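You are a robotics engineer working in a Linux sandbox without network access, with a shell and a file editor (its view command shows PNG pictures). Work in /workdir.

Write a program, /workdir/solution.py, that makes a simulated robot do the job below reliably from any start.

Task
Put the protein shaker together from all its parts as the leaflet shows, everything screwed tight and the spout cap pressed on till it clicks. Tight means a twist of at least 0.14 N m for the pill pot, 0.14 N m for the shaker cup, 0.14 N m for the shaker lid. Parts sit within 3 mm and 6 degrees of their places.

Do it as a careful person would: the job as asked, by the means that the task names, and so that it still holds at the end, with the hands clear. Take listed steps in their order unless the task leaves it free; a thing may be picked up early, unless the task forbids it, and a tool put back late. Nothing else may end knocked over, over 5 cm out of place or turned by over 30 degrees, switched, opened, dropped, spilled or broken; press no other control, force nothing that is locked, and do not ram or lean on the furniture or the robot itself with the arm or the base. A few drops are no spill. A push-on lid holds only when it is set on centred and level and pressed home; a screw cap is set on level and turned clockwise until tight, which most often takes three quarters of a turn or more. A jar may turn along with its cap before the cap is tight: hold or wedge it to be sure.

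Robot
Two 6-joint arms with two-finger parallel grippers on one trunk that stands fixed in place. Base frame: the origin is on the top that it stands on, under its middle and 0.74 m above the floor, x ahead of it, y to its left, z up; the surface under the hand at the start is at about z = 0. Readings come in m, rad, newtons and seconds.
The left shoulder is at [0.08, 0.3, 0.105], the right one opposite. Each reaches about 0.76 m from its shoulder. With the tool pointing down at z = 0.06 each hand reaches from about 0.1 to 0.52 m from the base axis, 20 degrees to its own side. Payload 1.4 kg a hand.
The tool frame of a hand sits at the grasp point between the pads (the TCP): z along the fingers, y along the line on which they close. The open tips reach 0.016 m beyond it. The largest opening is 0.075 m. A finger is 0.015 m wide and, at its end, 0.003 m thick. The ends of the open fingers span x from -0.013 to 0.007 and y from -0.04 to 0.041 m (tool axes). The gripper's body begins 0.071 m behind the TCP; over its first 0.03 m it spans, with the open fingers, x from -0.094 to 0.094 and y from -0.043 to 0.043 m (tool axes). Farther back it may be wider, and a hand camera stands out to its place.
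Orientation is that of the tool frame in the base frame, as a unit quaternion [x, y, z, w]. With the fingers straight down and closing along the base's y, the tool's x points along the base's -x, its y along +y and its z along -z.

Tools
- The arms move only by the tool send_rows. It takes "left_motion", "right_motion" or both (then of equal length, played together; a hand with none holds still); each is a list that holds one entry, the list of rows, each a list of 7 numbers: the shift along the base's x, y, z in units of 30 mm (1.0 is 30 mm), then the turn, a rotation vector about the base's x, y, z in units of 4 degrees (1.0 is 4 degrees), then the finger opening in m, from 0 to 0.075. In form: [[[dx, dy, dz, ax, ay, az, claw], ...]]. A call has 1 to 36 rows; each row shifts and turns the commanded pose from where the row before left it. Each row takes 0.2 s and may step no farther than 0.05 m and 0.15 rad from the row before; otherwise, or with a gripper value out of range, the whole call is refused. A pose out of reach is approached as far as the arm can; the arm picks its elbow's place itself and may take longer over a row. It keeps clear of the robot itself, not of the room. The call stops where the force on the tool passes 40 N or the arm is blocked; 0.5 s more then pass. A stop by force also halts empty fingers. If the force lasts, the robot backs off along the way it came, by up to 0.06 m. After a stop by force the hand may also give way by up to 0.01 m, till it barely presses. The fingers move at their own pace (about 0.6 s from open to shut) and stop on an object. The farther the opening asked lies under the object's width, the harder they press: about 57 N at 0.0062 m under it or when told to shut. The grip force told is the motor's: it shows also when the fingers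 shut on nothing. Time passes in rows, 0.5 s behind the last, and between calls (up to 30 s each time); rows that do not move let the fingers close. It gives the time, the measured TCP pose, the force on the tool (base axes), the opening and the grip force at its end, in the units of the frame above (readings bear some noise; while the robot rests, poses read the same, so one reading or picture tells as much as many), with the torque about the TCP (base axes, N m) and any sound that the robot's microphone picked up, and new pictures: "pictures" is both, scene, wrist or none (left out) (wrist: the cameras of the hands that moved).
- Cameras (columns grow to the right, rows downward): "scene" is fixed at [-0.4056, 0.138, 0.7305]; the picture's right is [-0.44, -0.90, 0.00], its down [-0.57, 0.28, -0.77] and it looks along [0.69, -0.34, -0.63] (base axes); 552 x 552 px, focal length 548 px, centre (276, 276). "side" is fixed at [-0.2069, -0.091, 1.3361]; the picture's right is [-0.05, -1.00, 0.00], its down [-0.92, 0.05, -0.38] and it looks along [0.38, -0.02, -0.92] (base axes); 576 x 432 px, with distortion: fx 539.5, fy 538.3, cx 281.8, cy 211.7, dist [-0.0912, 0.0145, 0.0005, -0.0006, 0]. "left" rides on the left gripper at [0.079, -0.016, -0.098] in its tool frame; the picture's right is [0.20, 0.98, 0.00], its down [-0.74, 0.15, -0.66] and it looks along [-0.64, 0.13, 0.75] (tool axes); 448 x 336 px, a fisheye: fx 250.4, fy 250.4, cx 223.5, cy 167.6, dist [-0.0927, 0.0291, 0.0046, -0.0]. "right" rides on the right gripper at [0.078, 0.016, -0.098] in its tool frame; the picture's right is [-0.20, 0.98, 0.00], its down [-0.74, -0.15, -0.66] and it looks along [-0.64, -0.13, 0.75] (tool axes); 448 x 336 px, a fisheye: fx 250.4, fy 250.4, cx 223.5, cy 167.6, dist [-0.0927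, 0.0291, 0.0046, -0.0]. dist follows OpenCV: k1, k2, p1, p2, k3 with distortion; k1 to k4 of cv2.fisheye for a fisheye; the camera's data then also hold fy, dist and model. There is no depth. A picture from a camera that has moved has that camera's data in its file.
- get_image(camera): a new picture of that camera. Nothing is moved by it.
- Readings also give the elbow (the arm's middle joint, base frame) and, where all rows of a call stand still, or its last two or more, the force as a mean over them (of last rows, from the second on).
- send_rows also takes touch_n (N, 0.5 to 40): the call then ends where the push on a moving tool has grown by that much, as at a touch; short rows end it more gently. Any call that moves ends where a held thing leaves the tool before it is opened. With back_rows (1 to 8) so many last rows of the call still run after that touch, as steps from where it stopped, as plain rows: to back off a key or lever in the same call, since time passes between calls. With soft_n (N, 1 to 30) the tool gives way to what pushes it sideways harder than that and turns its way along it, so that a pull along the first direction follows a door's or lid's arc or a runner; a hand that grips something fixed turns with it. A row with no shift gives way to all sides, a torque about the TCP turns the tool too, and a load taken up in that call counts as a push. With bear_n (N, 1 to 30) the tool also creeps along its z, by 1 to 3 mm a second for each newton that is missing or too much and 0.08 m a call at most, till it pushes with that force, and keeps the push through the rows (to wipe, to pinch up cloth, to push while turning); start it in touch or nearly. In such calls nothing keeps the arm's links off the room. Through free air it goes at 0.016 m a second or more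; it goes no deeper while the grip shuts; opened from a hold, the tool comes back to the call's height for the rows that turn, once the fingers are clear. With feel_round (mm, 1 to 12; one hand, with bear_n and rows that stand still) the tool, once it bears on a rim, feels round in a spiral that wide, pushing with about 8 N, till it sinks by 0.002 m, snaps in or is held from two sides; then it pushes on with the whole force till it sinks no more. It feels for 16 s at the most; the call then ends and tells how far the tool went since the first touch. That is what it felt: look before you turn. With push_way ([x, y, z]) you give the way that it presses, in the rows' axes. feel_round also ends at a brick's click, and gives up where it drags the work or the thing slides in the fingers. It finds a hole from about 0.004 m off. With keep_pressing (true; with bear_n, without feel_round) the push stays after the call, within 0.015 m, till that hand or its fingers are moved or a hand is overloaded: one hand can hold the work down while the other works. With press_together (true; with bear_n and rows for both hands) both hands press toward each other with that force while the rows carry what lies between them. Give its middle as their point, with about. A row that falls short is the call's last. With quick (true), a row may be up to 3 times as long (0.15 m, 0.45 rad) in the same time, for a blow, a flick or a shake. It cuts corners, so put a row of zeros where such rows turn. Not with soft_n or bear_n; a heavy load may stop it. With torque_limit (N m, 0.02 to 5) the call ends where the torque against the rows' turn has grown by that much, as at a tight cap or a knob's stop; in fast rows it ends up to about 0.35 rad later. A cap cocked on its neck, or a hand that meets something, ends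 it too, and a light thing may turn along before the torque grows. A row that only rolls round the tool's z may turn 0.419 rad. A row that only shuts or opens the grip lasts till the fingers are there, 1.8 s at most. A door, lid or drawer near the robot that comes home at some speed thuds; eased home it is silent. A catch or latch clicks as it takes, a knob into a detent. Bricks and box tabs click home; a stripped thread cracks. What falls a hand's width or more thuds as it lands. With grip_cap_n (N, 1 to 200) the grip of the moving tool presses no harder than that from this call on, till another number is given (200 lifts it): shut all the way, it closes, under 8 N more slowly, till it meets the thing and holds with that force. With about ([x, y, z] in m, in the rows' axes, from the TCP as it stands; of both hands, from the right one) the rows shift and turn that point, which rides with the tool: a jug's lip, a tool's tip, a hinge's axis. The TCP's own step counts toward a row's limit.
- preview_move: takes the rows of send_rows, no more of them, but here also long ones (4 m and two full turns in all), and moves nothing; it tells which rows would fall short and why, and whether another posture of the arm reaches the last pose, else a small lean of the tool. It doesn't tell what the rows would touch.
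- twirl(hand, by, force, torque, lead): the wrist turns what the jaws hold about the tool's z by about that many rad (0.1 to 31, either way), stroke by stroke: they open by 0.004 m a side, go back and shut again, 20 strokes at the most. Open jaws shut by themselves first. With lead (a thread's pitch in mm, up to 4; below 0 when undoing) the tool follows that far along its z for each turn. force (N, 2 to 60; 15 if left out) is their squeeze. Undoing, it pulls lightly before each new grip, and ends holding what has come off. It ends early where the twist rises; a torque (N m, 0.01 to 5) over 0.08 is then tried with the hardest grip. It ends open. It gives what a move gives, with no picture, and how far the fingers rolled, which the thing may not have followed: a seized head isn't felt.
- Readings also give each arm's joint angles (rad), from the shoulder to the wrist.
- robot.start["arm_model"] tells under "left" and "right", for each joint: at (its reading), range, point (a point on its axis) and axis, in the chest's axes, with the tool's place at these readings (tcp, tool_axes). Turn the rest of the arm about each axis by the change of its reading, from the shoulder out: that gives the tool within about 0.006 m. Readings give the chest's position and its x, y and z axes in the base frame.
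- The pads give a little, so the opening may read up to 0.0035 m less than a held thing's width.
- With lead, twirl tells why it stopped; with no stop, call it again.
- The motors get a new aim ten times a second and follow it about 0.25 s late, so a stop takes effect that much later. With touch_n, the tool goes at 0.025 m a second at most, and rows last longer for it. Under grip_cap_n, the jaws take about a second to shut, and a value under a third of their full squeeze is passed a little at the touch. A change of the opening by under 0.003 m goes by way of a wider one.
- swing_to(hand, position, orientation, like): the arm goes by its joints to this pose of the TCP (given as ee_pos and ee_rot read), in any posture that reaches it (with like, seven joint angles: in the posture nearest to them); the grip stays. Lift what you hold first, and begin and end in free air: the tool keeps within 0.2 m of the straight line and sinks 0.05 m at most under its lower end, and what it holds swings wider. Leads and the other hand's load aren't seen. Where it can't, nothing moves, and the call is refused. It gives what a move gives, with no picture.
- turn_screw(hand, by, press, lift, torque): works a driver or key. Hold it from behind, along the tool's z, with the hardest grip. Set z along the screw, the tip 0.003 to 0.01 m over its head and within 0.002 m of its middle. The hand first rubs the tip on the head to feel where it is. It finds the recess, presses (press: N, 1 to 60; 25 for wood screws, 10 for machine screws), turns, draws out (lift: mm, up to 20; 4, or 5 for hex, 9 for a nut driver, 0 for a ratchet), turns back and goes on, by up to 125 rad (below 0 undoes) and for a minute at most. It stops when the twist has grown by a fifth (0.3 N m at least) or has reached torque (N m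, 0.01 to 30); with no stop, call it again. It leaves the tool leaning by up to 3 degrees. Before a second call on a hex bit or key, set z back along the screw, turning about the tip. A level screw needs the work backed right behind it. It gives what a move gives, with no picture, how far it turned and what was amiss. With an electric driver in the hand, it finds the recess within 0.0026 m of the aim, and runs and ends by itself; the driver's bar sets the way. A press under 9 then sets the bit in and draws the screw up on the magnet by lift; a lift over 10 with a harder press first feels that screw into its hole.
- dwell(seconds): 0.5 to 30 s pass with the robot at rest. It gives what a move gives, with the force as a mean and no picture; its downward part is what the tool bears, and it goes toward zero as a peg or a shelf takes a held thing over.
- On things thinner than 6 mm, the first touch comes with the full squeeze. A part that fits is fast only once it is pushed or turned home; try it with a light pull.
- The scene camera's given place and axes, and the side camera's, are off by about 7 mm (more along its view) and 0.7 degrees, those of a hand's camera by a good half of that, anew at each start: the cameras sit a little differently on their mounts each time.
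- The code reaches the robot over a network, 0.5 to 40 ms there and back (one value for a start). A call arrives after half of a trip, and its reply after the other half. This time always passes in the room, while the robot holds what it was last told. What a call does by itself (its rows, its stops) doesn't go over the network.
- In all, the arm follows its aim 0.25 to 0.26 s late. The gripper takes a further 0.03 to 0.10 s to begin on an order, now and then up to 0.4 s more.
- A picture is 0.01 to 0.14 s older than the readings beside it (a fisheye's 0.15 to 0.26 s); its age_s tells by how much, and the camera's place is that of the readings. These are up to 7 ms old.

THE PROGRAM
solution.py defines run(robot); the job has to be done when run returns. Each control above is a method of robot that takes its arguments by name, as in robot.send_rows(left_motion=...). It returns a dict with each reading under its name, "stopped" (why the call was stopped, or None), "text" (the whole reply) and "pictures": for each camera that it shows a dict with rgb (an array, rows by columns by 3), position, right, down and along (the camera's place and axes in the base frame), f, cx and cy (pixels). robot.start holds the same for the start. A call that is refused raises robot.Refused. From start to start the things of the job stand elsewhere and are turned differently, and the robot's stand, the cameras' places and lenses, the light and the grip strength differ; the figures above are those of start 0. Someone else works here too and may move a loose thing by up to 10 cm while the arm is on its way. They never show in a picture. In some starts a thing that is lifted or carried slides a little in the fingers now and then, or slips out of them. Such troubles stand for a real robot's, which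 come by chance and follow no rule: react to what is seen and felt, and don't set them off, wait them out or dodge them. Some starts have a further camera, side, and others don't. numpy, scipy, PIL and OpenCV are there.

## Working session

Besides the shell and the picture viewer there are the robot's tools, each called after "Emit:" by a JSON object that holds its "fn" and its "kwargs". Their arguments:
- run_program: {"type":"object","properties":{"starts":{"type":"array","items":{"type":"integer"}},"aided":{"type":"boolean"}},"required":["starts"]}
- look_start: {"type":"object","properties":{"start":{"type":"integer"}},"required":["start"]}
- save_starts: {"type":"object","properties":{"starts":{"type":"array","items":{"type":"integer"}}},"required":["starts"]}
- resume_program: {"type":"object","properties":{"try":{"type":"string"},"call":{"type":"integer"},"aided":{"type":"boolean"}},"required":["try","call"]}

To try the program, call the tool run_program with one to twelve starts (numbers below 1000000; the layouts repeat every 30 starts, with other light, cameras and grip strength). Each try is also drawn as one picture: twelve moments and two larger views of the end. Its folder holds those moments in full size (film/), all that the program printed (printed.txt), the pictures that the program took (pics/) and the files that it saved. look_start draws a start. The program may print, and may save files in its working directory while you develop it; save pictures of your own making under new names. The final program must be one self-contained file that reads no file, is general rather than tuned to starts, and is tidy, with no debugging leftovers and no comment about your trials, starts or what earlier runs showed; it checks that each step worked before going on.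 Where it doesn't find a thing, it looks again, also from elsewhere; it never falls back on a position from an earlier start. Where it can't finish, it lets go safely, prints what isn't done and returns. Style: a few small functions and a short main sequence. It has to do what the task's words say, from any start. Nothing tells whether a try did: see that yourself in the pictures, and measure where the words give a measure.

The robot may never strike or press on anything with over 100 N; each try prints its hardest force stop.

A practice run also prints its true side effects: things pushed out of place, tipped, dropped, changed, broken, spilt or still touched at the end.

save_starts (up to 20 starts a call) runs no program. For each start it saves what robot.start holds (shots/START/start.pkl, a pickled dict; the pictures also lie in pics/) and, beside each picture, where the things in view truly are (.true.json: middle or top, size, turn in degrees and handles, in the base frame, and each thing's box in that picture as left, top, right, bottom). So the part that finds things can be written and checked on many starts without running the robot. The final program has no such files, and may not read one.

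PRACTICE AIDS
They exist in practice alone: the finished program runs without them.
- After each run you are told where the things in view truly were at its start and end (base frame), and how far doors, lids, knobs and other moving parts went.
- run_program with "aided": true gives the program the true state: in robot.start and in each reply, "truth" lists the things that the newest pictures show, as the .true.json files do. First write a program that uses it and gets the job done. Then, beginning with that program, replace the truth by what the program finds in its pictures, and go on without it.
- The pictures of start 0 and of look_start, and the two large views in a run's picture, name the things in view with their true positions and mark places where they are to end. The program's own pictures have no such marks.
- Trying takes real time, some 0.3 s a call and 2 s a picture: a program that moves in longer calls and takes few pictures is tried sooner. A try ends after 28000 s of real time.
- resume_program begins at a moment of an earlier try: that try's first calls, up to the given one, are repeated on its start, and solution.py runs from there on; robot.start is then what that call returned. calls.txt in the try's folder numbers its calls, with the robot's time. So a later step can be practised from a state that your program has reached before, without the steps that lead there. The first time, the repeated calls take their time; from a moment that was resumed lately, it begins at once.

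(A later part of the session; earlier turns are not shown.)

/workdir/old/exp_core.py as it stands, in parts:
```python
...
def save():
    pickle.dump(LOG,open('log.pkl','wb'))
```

Emit:
{"fn": "run_program", "kwargs": {"starts": [1021,1022,1026,1027,1028,1031,1033,1034]}}

```text
start 1021: the program ran to its end; ended at 1317 s after 859 calls; force stops 0; side effects: none; picture: runs/041_start1021/film.png
truly, at the start (base frame, m): powder pot middle [0.143, 0.009, 0.025], turned -74.0 degrees; powder scoop middle [0.204, 0.148, 0.022], turned 4.0 degrees; pill divider middle [0.367, -0.074, 0.012], turned 133.0 degrees; carry loop middle [0.323, -0.232, 0.004], turned 153.0 degrees; mixing grid middle [0.176, -0.231, 0.01], turned 159.0 degrees; pill pot middle [0.314, 0.069, 0.019], turned -84.0 degrees; shaker cup middle [0.259, -0.366, 0.081], turned 45.0 degrees; shaker lid middle [0.254, -0.109, 0.016], turned -102.0 degrees; spout cap middle [0.505, -0.28, 0.01], turned -89.0 degrees; red day pod middle [0.544, -0.482, 0.014], turned -41.0 degrees; green day pod middle [0.602, -0.424, 0.014], turned -48.0 degrees; blue day pod middle [0.66, -0.366, 0.014], turned -39.0 degrees; leaflet middle [0.522, 0.083, 0.133], turned -45.0 degrees; yellow day pod middle [0.593, -0.531, 0.014], turned -43.0 degrees; purple day pod middle [0.651, -0.473, 0.014], turned -47.0 degrees; pink day pod middle [0.709, -0.415, 0.014], turned -42.0 degrees
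truly, at the end (base frame, m): powder pot middle [0.471, -0.101, 0.025], turned 95.0 degrees; powder scoop middle [0.471, -0.102, 0.026], turned 76.0 degrees; pill divider middle [0.465, -0.102, 0.065], turned 115.0 degrees; carry loop middle [0.46, -0.107, 0.218], turned -156.0 degrees; mixing grid middle [0.471, -0.102, 0.234], turned -131.0 degrees; pill pot middle [0.471, -0.101, 0.059], turned 68.0 degrees; shaker cup middle [0.471, -0.101, 0.151], turned -66.0 degrees; shaker lid middle [0.471, -0.101, 0.239], turned 59.0 degrees; spout cap middle [0.471, -0.101, 0.249], turned -59.0 degrees; leaflet middle [0.522, 0.083, 0.133], turned -45.0 degrees; red day pod middle [0.544, -0.482, 0.014], turned -41.0 degrees
The shaker is put together.

start 1022: the program ran to its end; ended at 1163 s after 735 calls; force stops 0; side effects: none; picture: runs/041_start1022/film.png
truly, at the start (base frame, m): powder pot middle [0.416, -0.387, 0.025], turned 135.0 degrees; powder scoop middle [0.152, -0.1, 0.022], turned -50.0 degrees; pill divider middle [0.251, -0.138, 0.012], turned -136.0 degrees; carry loop middle [0.487, -0.257, 0.004], turned -106.0 degrees; mixing grid middle [0.098, 0.142, 0.01], turned -110.0 degrees; pill pot middle [0.259, 0.032, 0.019], turned -37.0 degrees; shaker cup middle [0.626, -0.29, 0.081], turned -57.0 degrees; shaker lid middle [0.22, -0.383, 0.016], turned 92.0 degrees; spout cap middle [0.301, -0.105, 0.01], turned 25.0 degrees; green day pod middle [0.566, -0.459, 0.014], turned -48.0 degrees; red day pod middle [0.508, -0.517, 0.014], turned -41.0 degrees; blue day pod middle [0.624, -0.401, 0.014], turned -39.0 degrees; leaflet middle [0.451, 0.066, 0.133], turned -45.0 degrees; purple day pod middle [0.616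, -0.508, 0.014], turned -47.0 degrees; yellow day pod middle [0.558, -0.566, 0.014], turned -43.0 degrees; pink day pod middle [0.674, -0.45, 0.014], turned -42.0 degrees
truly, at the end (base frame, m): powder pot middle [0.374, -0.172, 0.025], turned 177.0 degrees; powder scoop middle [0.372, -0.171, 0.026], turned -168.0 degrees; pill divider middle [0.378, -0.172, 0.065], turned -92.0 degrees; carry loop middle [0.365, -0.181, 0.218], turned -137.0 degrees; mixing grid middle [0.374, -0.171, 0.234], turned 159.0 degrees; pill pot middle [0.374, -0.172, 0.059], turned 4.0 degrees; shaker cup middle [0.374, -0.172, 0.151], turned 150.0 degrees; shaker lid middle [0.374, -0.172, 0.239], turned 16.0 degrees; spout cap middle [0.374, -0.172, 0.249], turned 10.0 degrees; leaflet middle [0.451, 0.066, 0.133], turned -45.0 degrees; red day pod middle [0.508, -0.517, 0.014], turned -41.0 degrees; green day pod middle [0.566, -0.459, 0.014], turned -48.0 degrees
The shaker is put together.

start 1026: the program ran to its end; ended at 1134 s after 722 calls; force stops 0; side effects: none; picture: runs/041_start1026/film.png
truly, at the start (base frame, m): powder pot middle [0.314, -0.009, 0.025], turned -165.0 degrees; powder scoop middle [0.452, -0.205, 0.022], turned -51.0 degrees; pill divider middle [0.203, -0.052, 0.012], turned 24.0 degrees; carry loop middle [0.289, -0.166, 0.004], turned 30.0 degrees; mixing grid middle [0.38, -0.096, 0.01], turned -39.0 degrees; pill pot middle [0.197, 0.091, 0.019], turned -9.0 degrees; shaker cup middle [0.274, -0.358, 0.081], turned 70.0 degrees; shaker lid middle [0.079, -0.058, 0.016], turned 154.0 degrees; spout cap middle [0.416, -0.398, 0.01], turned -41.0 degrees; green day pod middle [0.531, -0.424, 0.014],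 turned -48.0 degrees; red day pod middle [0.473, -0.482, 0.014], turned -41.0 degrees; blue day pod middle [0.589, -0.366, 0.014], turned -39.0 degrees; purple day pod middle [0.581, -0.473, 0.014], turned -47.0 degrees; yellow day pod middle [0.523, -0.531, 0.014], turned -43.0 degrees; pink day pod middle [0.639, -0.415, 0.014], turned -42.0 degrees; orange day pod middle [0.672, -0.332, 0.014], turned -50.0 degrees
truly, at the end (base frame, m): powder pot middle [0.37, -0.205, 0.025], turned 86.0 degrees; powder scoop middle [0.369, -0.204, 0.026], turned -166.0 degrees; pill divider middle [0.37, -0.199, 0.065], turned -18.0 degrees; carry loop middle [0.379, -0.196, 0.218], turned 44.0 degrees; mixing grid middle [0.369, -0.205, 0.234], turned -54.0 degrees; pill pot middle [0.37, -0.205, 0.059], turned 107.0 degrees; shaker cup middle [0.37, -0.205, 0.151], turned -82.0 degrees; shaker lid middle [0.37, -0.205, 0.239], turned -151.0 degrees; spout cap middle [0.37, -0.205, 0.249], turned -10.0 degrees; red day pod middle [0.473, -0.482, 0.014], turned -41.0 degrees; green day pod middle [0.531, -0.424, 0.014], turned -48.0 degrees; yellow day pod middle [0.523, -0.531, 0.014], turned -43.0 degrees; leaflet middle [0.52, 0.013, 0.133], turned -45.0 degrees; blue day pod middle [0.589, -0.366, 0.014], turned -39.0 degrees; purple day pod middle [0.581, -0.473, 0.014], turned -47.0 degrees
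The shaker is put together.

start 1027: the program ran to its end; ended at 1215 s after 777 calls; force stops 0; side effects: none; picture: runs/041_start1027/film.png
truly, at the start (base frame, m): powder pot middle [0.402, -0.165, 0.025], turned 175.0 degrees; powder scoop middle [0.202, -0.233, 0.022], turned 149.0 degrees; pill divider middle [0.154, -0.033, 0.012], turned -47.0 degrees; carry loop middle [0.572, -0.203, 0.004], turned 122.0 degrees; mixing grid middle [0.28, -0.012, 0.01], turned -36.0 degrees; pill pot middle [0.194, 0.044, 0.019], turned 79.0 degrees; shaker cup middle [0.263, -0.113, 0.081], turned 61.0 degrees; shaker lid middle [0.311, -0.272, 0.016], turned 149.0 degrees; spout cap middle [0.135, -0.209, 0.01], turned 97.0 degrees; red day pod middle [0.508, -0.446, 0.014], turned -41.0 degrees; green day pod middle [0.566, -0.388, 0.014], turned -48.0 degrees; leaflet middle [0.464, 0.133, 0.133], turned -47.0 degrees; blue day pod middle [0.624, -0.33, 0.014], turned -39.0 degrees; yellow day pod middle [0.558, -0.496, 0.014], turned -43.0 degrees; purple day pod middle [0.616, -0.438, 0.014], turned -47.0 degrees; pink day pod middle [0.674, -0.38, 0.014], turned -42.0 degrees
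truly, at the end (base frame, m): powder pot middle [0.361, -0.022, 0.025], turned 129.0 degrees; carry loop middle [0.349, -0.026, 0.218], turned -164.0 degrees; mixing grid middle [0.362, -0.022, 0.234], turned -50.0 degrees; pill pot middle [0.361, -0.022, 0.059], turned -97.0 degrees; shaker cup middle [0.361, -0.022, 0.151], turned -121.0 degrees; shaker lid middle [0.361, -0.022, 0.239], turned 31.0 degrees; spout cap middle [0.361, -0.022, 0.249], turned 171.0 degrees; leaflet middle [0.464, 0.133, 0.133], turned -47.0 degrees; red day pod middle [0.508, -0.446, 0.014], turned -41.0 degrees; green day pod middle [0.566, -0.388, 0.014], turned -48.0 degrees; yellow day pod middle [0.558, -0.496, 0.014], turned -43.0 degrees
Trouble: the spout cap is not where it was.
The shaker is put together.

start 1028: the program ran to its end; ended at 1230 s after 765 calls; force stops 0; side effects: none; picture: runs/041_start1028/film.png
truly, at the start (base frame, m): powder pot middle [0.175, -0.157, 0.025], turned 105.0 degrees; powder scoop middle [0.333, -0.094, 0.022], turned -153.0 degrees; pill divider middle [0.256, 0.014, 0.012], turned -114.0 degrees; carry loop middle [0.475, -0.409, 0.004], turned -22.0 degrees; mixing grid middle [0.156, 0.099, 0.01], turned -144.0 degrees; pill pot middle [0.101, -0.093, 0.019], turned 158.0 degrees; shaker cup middle [0.448, -0.2, 0.081], turned -27.0 degrees; shaker lid middle [0.273, -0.319, 0.016], turned -142.0 degrees; spout cap middle [0.312, -0.259, 0.01], turned 96.0 degrees; green day pod middle [0.602, -0.494, 0.014], turned -48.0 degrees; leaflet middle [0.503, 0.02, 0.133], turned -45.0 degrees; red day pod middle [0.544, -0.552, 0.014], turned -41.0 degrees; blue day pod middle [0.66, -0.436, 0.014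], turned -39.0 degrees; purple day pod middle [0.651, -0.544, 0.014], turned -47.0 degrees; orange day pod middle [0.742, -0.403, 0.014], turned -50.0 degrees; yellow day pod middle [0.593, -0.602, 0.014], turned -43.0 degrees
truly, at the end (base frame, m): powder pot middle [0.261, -0.071, 0.025], turned 66.0 degrees; powder scoop middle [0.26, -0.069, 0.026], turned -142.0 degrees; pill divider middle [0.263, -0.066, 0.065], turned -20.0 degrees; carry loop middle [0.273, -0.065, 0.218], turned 27.0 degrees; mixing grid middle [0.261, -0.071, 0.234], turned -86.0 degrees; pill pot middle [0.261, -0.071, 0.059], turned -13.0 degrees; shaker cup middle [0.261, -0.071, 0.151], turned 179.0 degrees; shaker lid middle [0.261, -0.071, 0.239], turned 111.0 degrees; spout cap middle [0.261, -0.071, 0.249], turned 141.0 degrees; leaflet middle [0.503, 0.02, 0.133], turned -45.0 degrees
Trouble: the scoop is not where it was.
The shaker is put together.

start 1031: the program ran to its end; ended at 1343 s after 830 calls; force stops 0; side effects: none; picture: runs/041_start1031/film.png
truly, at the start (base frame, m): powder pot middle [0.385, -0.064, 0.025], turned 75.0 degrees; powder scoop middle [0.225, -0.154, 0.022], turned 87.0 degrees; pill divider middle [0.137, 0.031, 0.012], turned 12.0 degrees; carry loop middle [0.253, -0.065, 0.004], turned 156.0 degrees; mixing grid middle [0.44, 0.126, 0.01], turned -89.0 degrees; pill pot middle [0.186, -0.223, 0.019], turned -77.0 degrees; shaker cup middle [0.365, -0.164, 0.081], turned -20.0 degrees; shaker lid middle [0.418, -0.296, 0.016], turned -176.0 degrees; spout cap middle [0.252, -0.385, 0.01], turned 65.0 degrees; blue day pod middle [0.408, -0.525, 0.014], turned -84.0 degrees; green day pod middle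 [0.326, -0.525, 0.014], turned -93.0 degrees; leaflet middle [0.628, -0.11, 0.133], turned -90.0 degrees; red day pod middle [0.244, -0.525, 0.014], turned -86.0 degrees; orange day pod middle [0.49, -0.56, 0.014], turned -95.0 degrees; pink day pod middle [0.408, -0.595, 0.014], turned -87.0 degrees; purple day pod middle [0.326, -0.595, 0.014], turned -92.0 degrees
truly, at the end (base frame, m): powder pot middle [0.282, 0.031, 0.025], turned -117.0 degrees; pill divider middle [0.277, 0.032, 0.065], turned 72.0 degrees; carry loop middle [0.282, 0.044, 0.218], turned 86.0 degrees; mixing grid middle [0.282, 0.032, 0.234], turned -106.0 degrees; pill pot middle [0.282, 0.031, 0.059], turned 167.0 degrees; shaker cup middle [0.282, 0.031, 0.151], turned -171.0 degrees; shaker lid middle [0.282, 0.031, 0.239], turned 65.0 degrees; spout cap middle [0.282, 0.031, 0.249], turned -175.0 degrees; red day pod middle [0.244, -0.525, 0.014], turned -86.0 degrees; green day pod middle [0.326, -0.525, 0.014], turned -93.0 degrees; yellow day pod middle [0.244, -0.595, 0.014], turned -88.0 degrees; blue day pod middle [0.408, -0.525, 0.014], turned -84.0 degrees; purple day pod middle [0.326, -0.595, 0.014], turned -92.0 degrees; pink day pod middle [0.408, -0.595, 0.014], turned -87.0 degrees; orange day pod middle [0.49, -0.56, 0.014], turned -95.0 degrees
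Trouble: the divider is not where it was.
The shaker is put together.

start 1033: the program ran to its end; ended at 1504 s after 898 calls; force stops 0; side effects: none; picture: runs/041_start1033/film.png
truly, at the start (base frame, m): powder pot middle [0.394, -0.284, 0.025], turned -38.0 degrees; powder scoop middle [0.213, -0.154, 0.022], turned -93.0 degrees; pill divider middle [0.261, 0.026, 0.012], turned -91.0 degrees; carry loop middle [0.262, -0.27, 0.004], turned 50.0 degrees; mixing grid middle [0.185, -0.234, 0.01], turned -170.0 degrees; pill pot middle [0.327, -0.165, 0.019], turned 62.0 degrees; shaker cup middle [0.579, -0.247, 0.081], turned 120.0 degrees; shaker lid middle [0.386, -0.039, 0.016], turned -95.0 degrees; spout cap middle [0.508, -0.361, 0.01], turned -60.0 degrees; red day pod middle [0.544, -0.482, 0.014], turned -41.0 degrees; green day pod middle [0.602, -0.424, 0.014], turned -48.0 degrees; blue day pod middle [0.66, -0.366, 0.014], turned -39.0 degrees; leaflet middle [0.551, 0.041, 0.133], turned -46.0 degrees; yellow day pod middle [0.593, -0.531, 0.014], turned -43.0 degrees; purple day pod middle [0.651, -0.473, 0.014], turned -47.0 degrees; pink day pod middle [0.709, -0.415, 0.014], turned -42.0 degrees
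truly, at the end (base frame, m): powder pot middle [0.421, -0.21, 0.025], turned -28.0 degrees; pill divider middle [0.425, -0.208, 0.065], turned -64.0 degrees; carry loop middle [0.433, -0.214, 0.218], turned -17.0 degrees; mixing grid middle [0.42, -0.21, 0.234], turned -111.0 degrees; pill pot middle [0.421, -0.21, 0.059], turned -77.0 degrees; shaker cup middle [0.421, -0.21, 0.151], turned -66.0 degrees; shaker lid middle [0.421, -0.21, 0.239], turned 53.0 degrees; spout cap middle [0.421, -0.21, 0.249], turned -30.0 degrees; red day pod middle [0.544, -0.482, 0.014], turned -41.0 degrees
Trouble: the cup is not seen at the shaker.
Trouble: stopped in row 7 (right hand): the held thing left the tool; the commanded pose is now the measured one.
The shaker is put together.

start 1034: the program ran to its end; ended at 1311 s after 767 calls; force stops 0; side effects: none; picture: runs/041_start1034/film.png
truly, at the start (base frame, m): powder pot middle [0.238, 0.122, 0.025], turned 30.0 degrees; powder scoop middle [0.178, -0.258, 0.022], turned 162.0 degrees; pill divider middle [0.173, 0.059, 0.012], turned -19.0 degrees; carry loop middle [0.097, -0.079, 0.004], turned -134.0 degrees; mixing grid middle [0.232, 0.0, 0.01], turned -9.0 degrees; pill pot middle [0.369, -0.183, 0.019], turned 43.0 degrees; shaker cup middle [0.527, -0.155, 0.081], turned 173.0 degrees; shaker lid middle [0.324, -0.112, 0.016], turned -39.0 degrees; spout cap middle [0.23, -0.094, 0.01], turned 63.0 degrees; red day pod middle [0.473, -0.411, 0.014], turned -41.0 degrees; green day pod middle [0.531, -0.353, 0.014], turned -48.0 degrees; blue day pod middle [0.589, -0.295, 0.014], turned -39.0 degrees; yellow day pod middle [0.523, -0.46, 0.014], turned -43.0 degrees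; purple day pod middle [0.581, -0.402, 0.014], turned -47.0 degrees; leaflet middle [0.473, 0.121, 0.133], turned -46.0 degrees; pink day pod middle [0.639, -0.344, 0.014], turned -42.0 degrees
truly, at the end (base frame, m): powder pot middle [0.305, 0.068, 0.025], turned 28.0 degrees; powder scoop middle [0.304, 0.069, 0.026], turned -16.0 degrees; pill divider middle [0.309, 0.072, 0.065], turned -47.0 degrees; carry loop middle [0.311, 0.056, 0.218], turned -61.0 degrees; mixing grid middle [0.305, 0.068, 0.234], turned 6.0 degrees; pill pot middle [0.305, 0.068, 0.059], turned -99.0 degrees; shaker cup middle [0.305, 0.068, 0.151], turned 37.0 degrees; shaker lid middle [0.305, 0.068, 0.239], turned 156.0 degrees; spout cap middle [0.305, 0.068, 0.249], turned 93.0 degrees; red day pod middle [0.473, -0.411, 0.014], turned -41.0 degrees; leaflet middle [0.473, 0.121, 0.133], turned -46.0 degrees; green day pod middle [0.531, -0.353, 0.014], turned -48.0 degrees; yellow day pod middle [0.523, -0.46, 0.014], turned -43.0 degrees; purple day pod middle [0.581, -0.402, 0.014], turned -47.0 degrees
Trouble: the scoop is not where it was.
Trouble: the pill pot is not where it was.
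The shaker is put together.
```

View /workdir/runs/041_start1033/film.png

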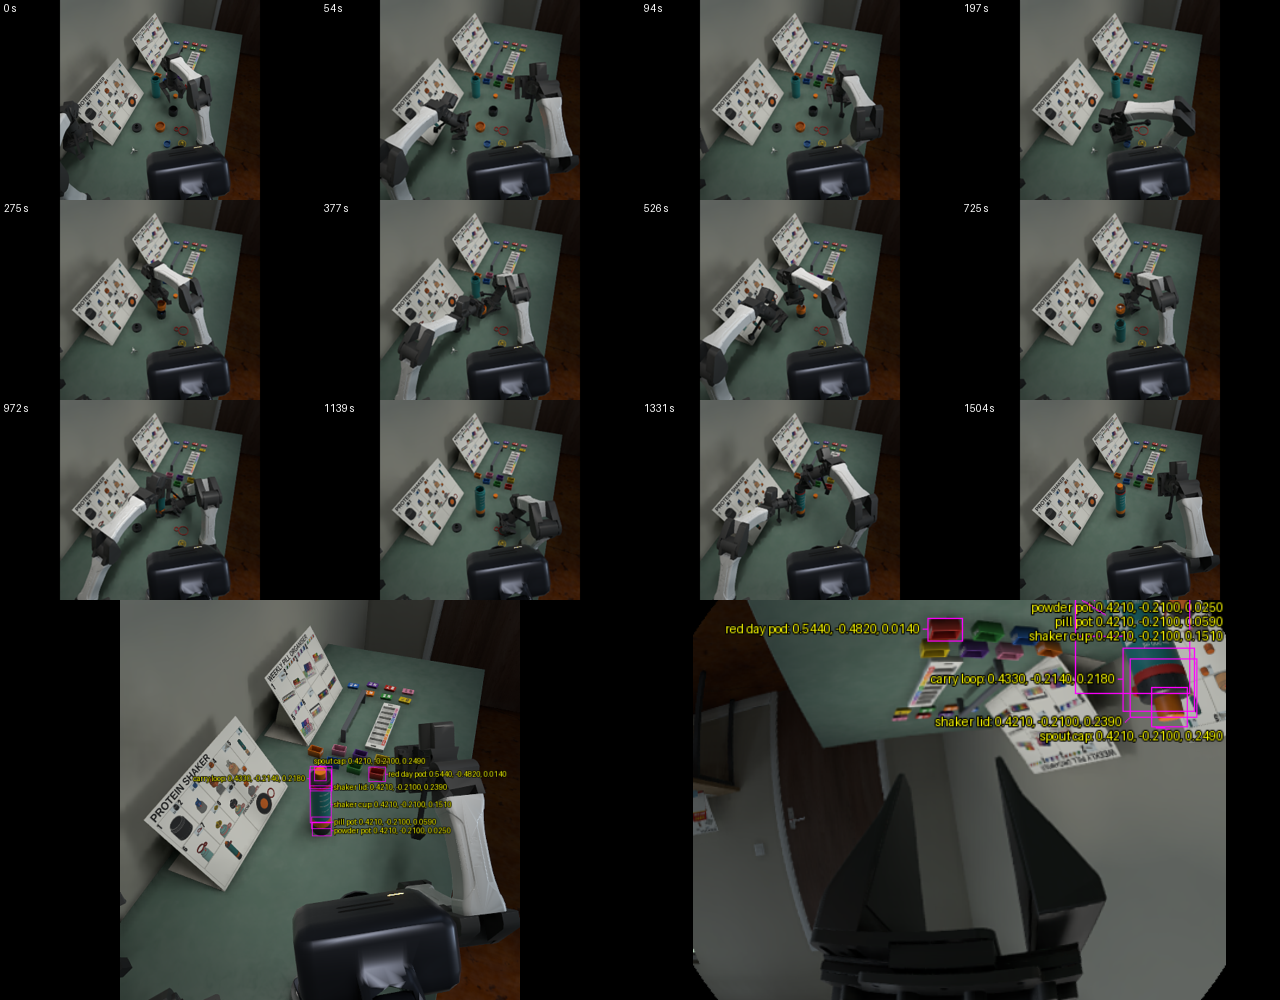

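```bash
cd /workdir; ls runs/041_start1033 runs/041_start1033/film; ls runs/041_start1033/pics | wc -l; ls runs/041_start1033/pics | head -8; cat runs/041_start1033/printed.txt; tail -3 runs/041_start1033/calls.txt; df -h /workdir | tail -1
```

```text
runs/041_start1033:
calls.txt
film
film.png
pics
printed.txt
solution.py

runs/041_start1033/film:
00_0s.png
01_54s.png
02_94s.png
03_197s.png
04_275s.png
05_377s.png
06_526s.png
07_725s.png
08_972s.png
09_1139s.png
10_1331s.png
11_1504s.png
358
000_left.json
000_left.png
000_right.json
000_right.png
000_scene.json
000_scene.png
000_side.json
000_side.png
Trouble: the cup is not seen at the shaker.
Trouble: stopped in row 7 (right hand): the held thing left the tool; the commanded pose is now the measured one.
The shaker is put together.
896 1500.0 s send_rows
897 1500.9 s send_rows
898 1503.7 s send_rows
/dev/vda        252G  9.9G   72G  13% /
```

```bash
cd /workdir; awk '$2>540 && $2<740' runs/041_start1033/calls.txt | awk '{printf "%s:%s ", $1,$2}' | cut -c1-1200; echo; ls runs/041_start1033/pics | grep png | tr '\n' ' ' | cut -c1-2600; cat runs/041_start1033/pics/040_*.json | head -c 700
python3 - <<'E'
import glob
from PIL import Image
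fs=[sorted(glob.glob(f'runs/041_start{s}/film/*'))[-1] for s in (1021,1022,1026,1027,1028,1031,1033,1034)]
W=Image.new('RGB',(4*400,2*400))
for k,f in enumerate(fs):
    im=Image.open(f).convert('RGB').resize((400,400)).point(lambda v:int(255*(v/255)**0.7)); W.paste(im,(k%4*400,k//4*400))
W.save('v/ends.png')
E
```

```text
303:540.9 304:542.1 305:542.8 306:543.6 307:544.3 308:545.1 309:545.8 310:546.6 311:549.0 312:549.9 313:551.5 314:552.2 315:553.0 316:558.2 317:563.7 318:564.5 319:565.4 320:567.2 321:567.9 322:568.7 323:569.4 324:570.9 325:572.8 326:573.6 327:576.1 328:576.8 329:578.4 330:583.8 331:584.8 332:585.5 333:586.3 334:587.0 335:587.8 336:588.5 337:589.3 338:590.1 339:593.0 340:594.1 341:594.9 342:595.6 343:596.4 344:597.1 345:598.0 346:603.0 347:603.9 348:604.6 349:605.4 350:606.1 351:606.9 352:607.6 353:608.4 354:609.2 355:610.5 356:611.3 357:612.0 358:612.8 359:613.5 360:614.3 361:615.0 362:615.9 363:617.2 364:618.0 365:618.7 366:619.4 367:620.3 368:621.6 369:622.4 370:623.1 371:623.9 372:624.6 373:625.4 374:626.5 375:627.3 376:628.0 377:628.8 378:629.5 379:630.3 380:631.0 381:631.8 382:633.4 383:635.0 384:635.9 385:636.7 386:637.4 387:638.2 388:638.9 389:639.7 390:640.4 391:641.3 392:642.4 393:643.6 394:649.0 395:649.7 396:652.7 397:653.4 398:655.1 399:656.4 400:657.4 401:659.3 402:660.3 403:663.4 404:663.5 405:663.5 406:674.6 407:675.3 408:678.6 409:679.4 410:684.0 411:688.1 412:688.8 413:692.1 414:692.9 415:695.7 416:724.6 417:725.3 418:729.6 419:730.4 420:736.2 421:737.0 

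000_left.png 000_right.png 000_scene.png 000_side.png 003_left.png 008_right.png 012_scene.png 013_side.png 016_left.png 018_left.png 021_left.png 023_left.png 026_left.png 028_left.png 033_right.png 035_right.png 038_right.png 041_right.png 044_right.png 046_right.png 052_right.png 060_right.png 062_right.png 068_right.png 071_right.png 081_right.png 084_right.png 093_right.png 094_left.png 100_right.png 101_left.png 109_right.png 110_left.png 117_right.png 119_left.png 124_left.png 125_right.png 129_right.png 139_right.png 142_right.png 147_right.png 148_left.png 156_right.png 157_left.png 163_right.png 164_left.png 170_right.png 171_left.png 176_left.png 177_right.png 180_right.png 189_left.png 307_right.png 317_right.png 319_right.png 328_right.png 329_left.png 332_right.png 333_left.png 336_right.png 337_left.png 344_right.png 345_left.png 349_left.png 350_right.png 354_right.png 362_right.png 364_right.png 374_right.png 375_left.png 381_right.png 382_left.png 390_right.png 391_left.png 398_right.png 399_left.png 403_right.png 405_left.png 418_right.png 419_left.png 428_right.png 429_left.png 433_right.png 436_right.png 443_scene.png 444_side.png 446_left.png 448_left.png 451_right.png 453_right.png 457_right.png 459_right.png 461_right.png 465_right.png 477_scene.png 478_side.png 480_left.png 482_left.png 485_right.png 487_right.png 491_right.png 493_right.png 495_right.png 498_right.png 500_right.png 502_right.png 506_right.png 515_right.png 517_right.png 521_right.png 522_left.png 526_right.png 527_left.png 531_right.png 532_left.png 538_right.png 539_left.png 546_right.png 547_left.png 551_left.png 552_right.png 555_right.png 562_left.png 678_right.png 689_right.png 691_right.png 695_right.png 696_left.png 702_right.png 703_left.png 708_right.png 709_left.png 714_right.png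 715_left.png 721_left.png 722_right.png 725_right.png 733_right.png 735_right.png 744_right.png 745_left.png 750_right.png 751_left.png 754_right.png 755_left.png 762_right.png 763_left.png 770_left.png 771_right.png 774_right.png 785_right.png 787_right.png 791_right.png 792_left.png 796_right.png 797_left.png 804_right.png 805_left.png 807_right.png 808_left.png 813_right.png 814_left.png 819_left.png 820_right.png 823_left.png 834_right.png 898_right.png 908_right.png 910_right.png 919_right.png 920_left.png 926_right.png 927_left.png 930_right.png 931_left.png 936_right.png 937_left.png 946_left.png 947_right.png cat: 'runs/041_start1033/pics/040_*.json': No such file or directory
```

View /workdir/v/ends.png

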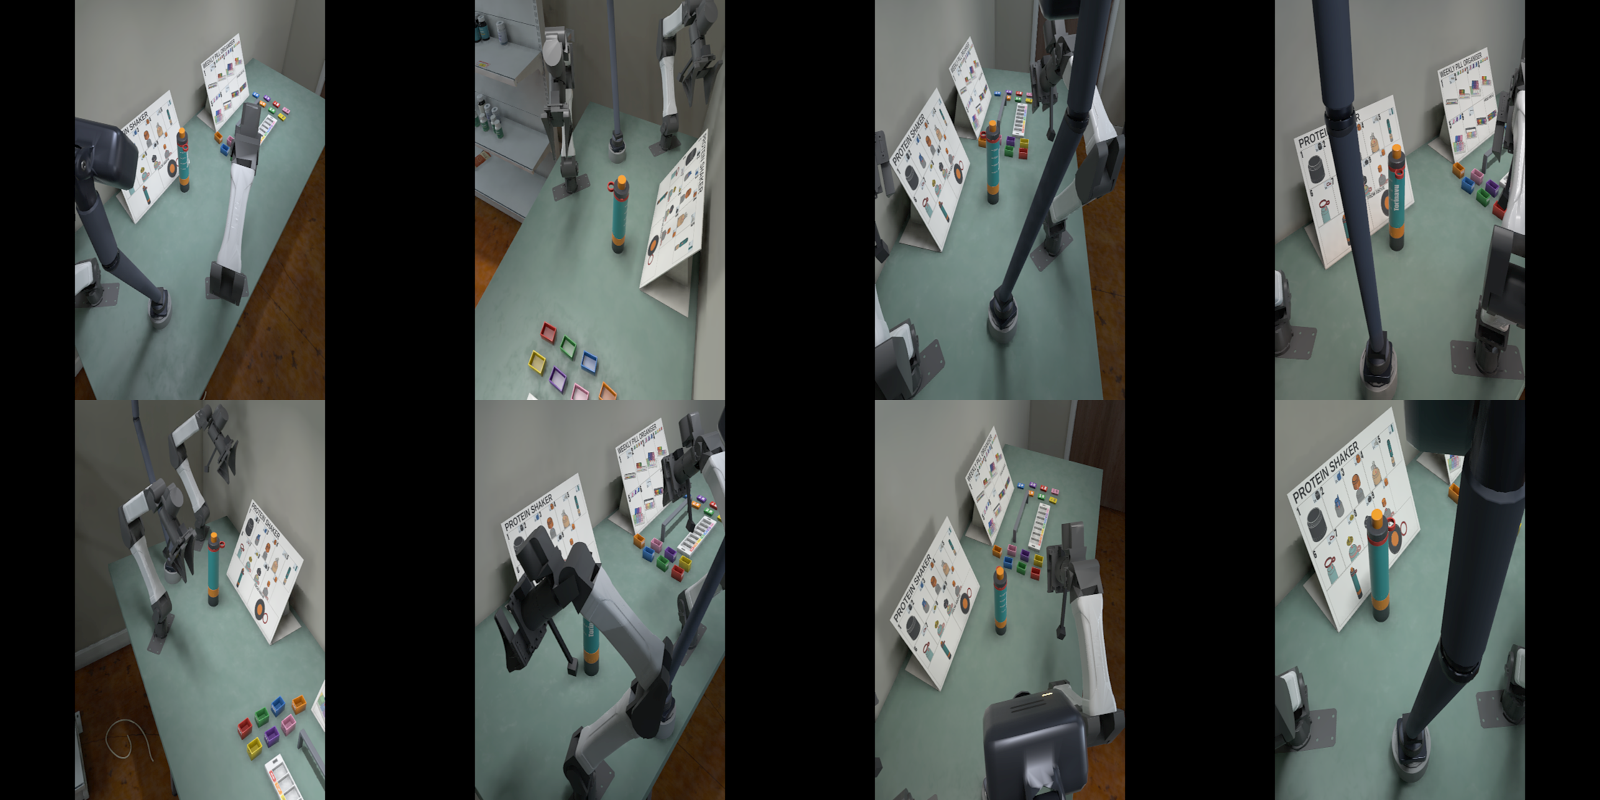

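```bash
cd /workdir; python3 - <<'E'
import glob
from PIL import Image, ImageDraw
n='362_right 364_right 374_right 375_left 381_right 382_left 390_right 391_left 398_right 399_left 403_right 405_left 418_right 419_left 428_right 429_left 433_right 436_right 443_scene 446_left'.split()
W=Image.new('RGB',(5*380,4*285))
for k,f in enumerate(n):
    im=Image.open(f'runs/041_start1033/pics/{f}.png').convert('RGB').resize((380,285)).point(lambda v:int(255*(v/255)**0.7)); ImageDraw.Draw(im).text((4,4),f,fill=(255,255,0)); W.paste(im,(k%5*380,k//5*285))
W.save('v/a.png')
E
cat runs/041_start1033/pics/428_right.json | head -c 600
```

```text
{"position": [0.2785, -0.2257, 0.246], "right": [-0.1299, 0.9801, 0.1499], "down": [0.111, -0.1358, 0.9845], "along": [0.9853, 0.1445, -0.0911], "f": 250.4, "cx": 223.5, "cy": 167.6, "fy": 250.4, "dist": [-0.0927, 0.0291, 0.0046, -0.0], "model": "fisheye", "age_s": 0.173}
```

View /workdir/v/a.png

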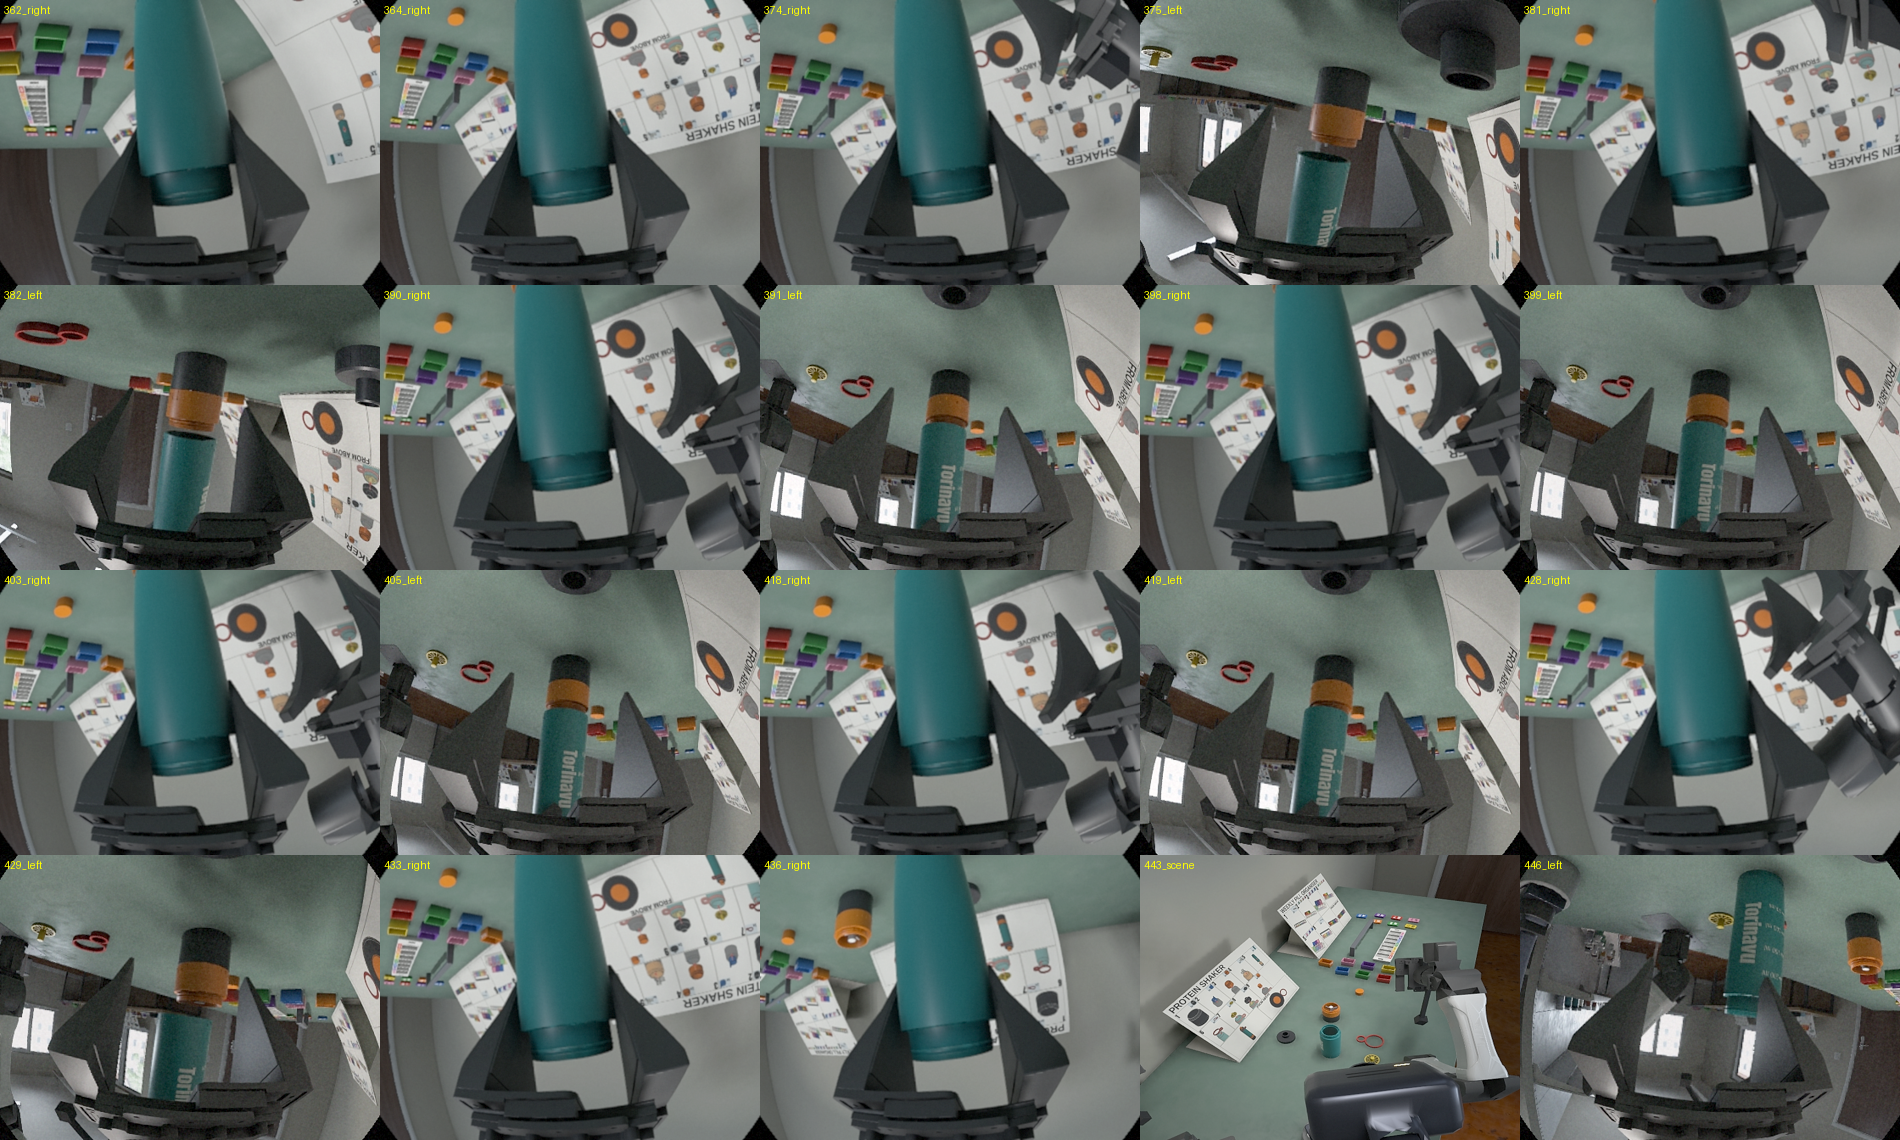

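```bash
cd /workdir; python3 - <<'E'
import glob
from PIL import Image, ImageDraw
n='457_right 459_right 461_right 465_right 477_scene 478_side 485_right 491_right 498_right 502_right 506_right 515_right 522_left 527_left 539_left 551_left'.split()
W=Image.new('RGB',(4*400,4*300))
for k,f in enumerate(n):
    im=Image.open(f'runs/041_start1033/pics/{f}.png').convert('RGB').resize((400,300)).point(lambda v:int(255*(v/255)**0.7)); ImageDraw.Draw(im).text((4,4),f,fill=(255,255,0)); W.paste(im,(k%4*400,k//4*300))
W.save('v/a.png')
E
```

```text
(no output)
```

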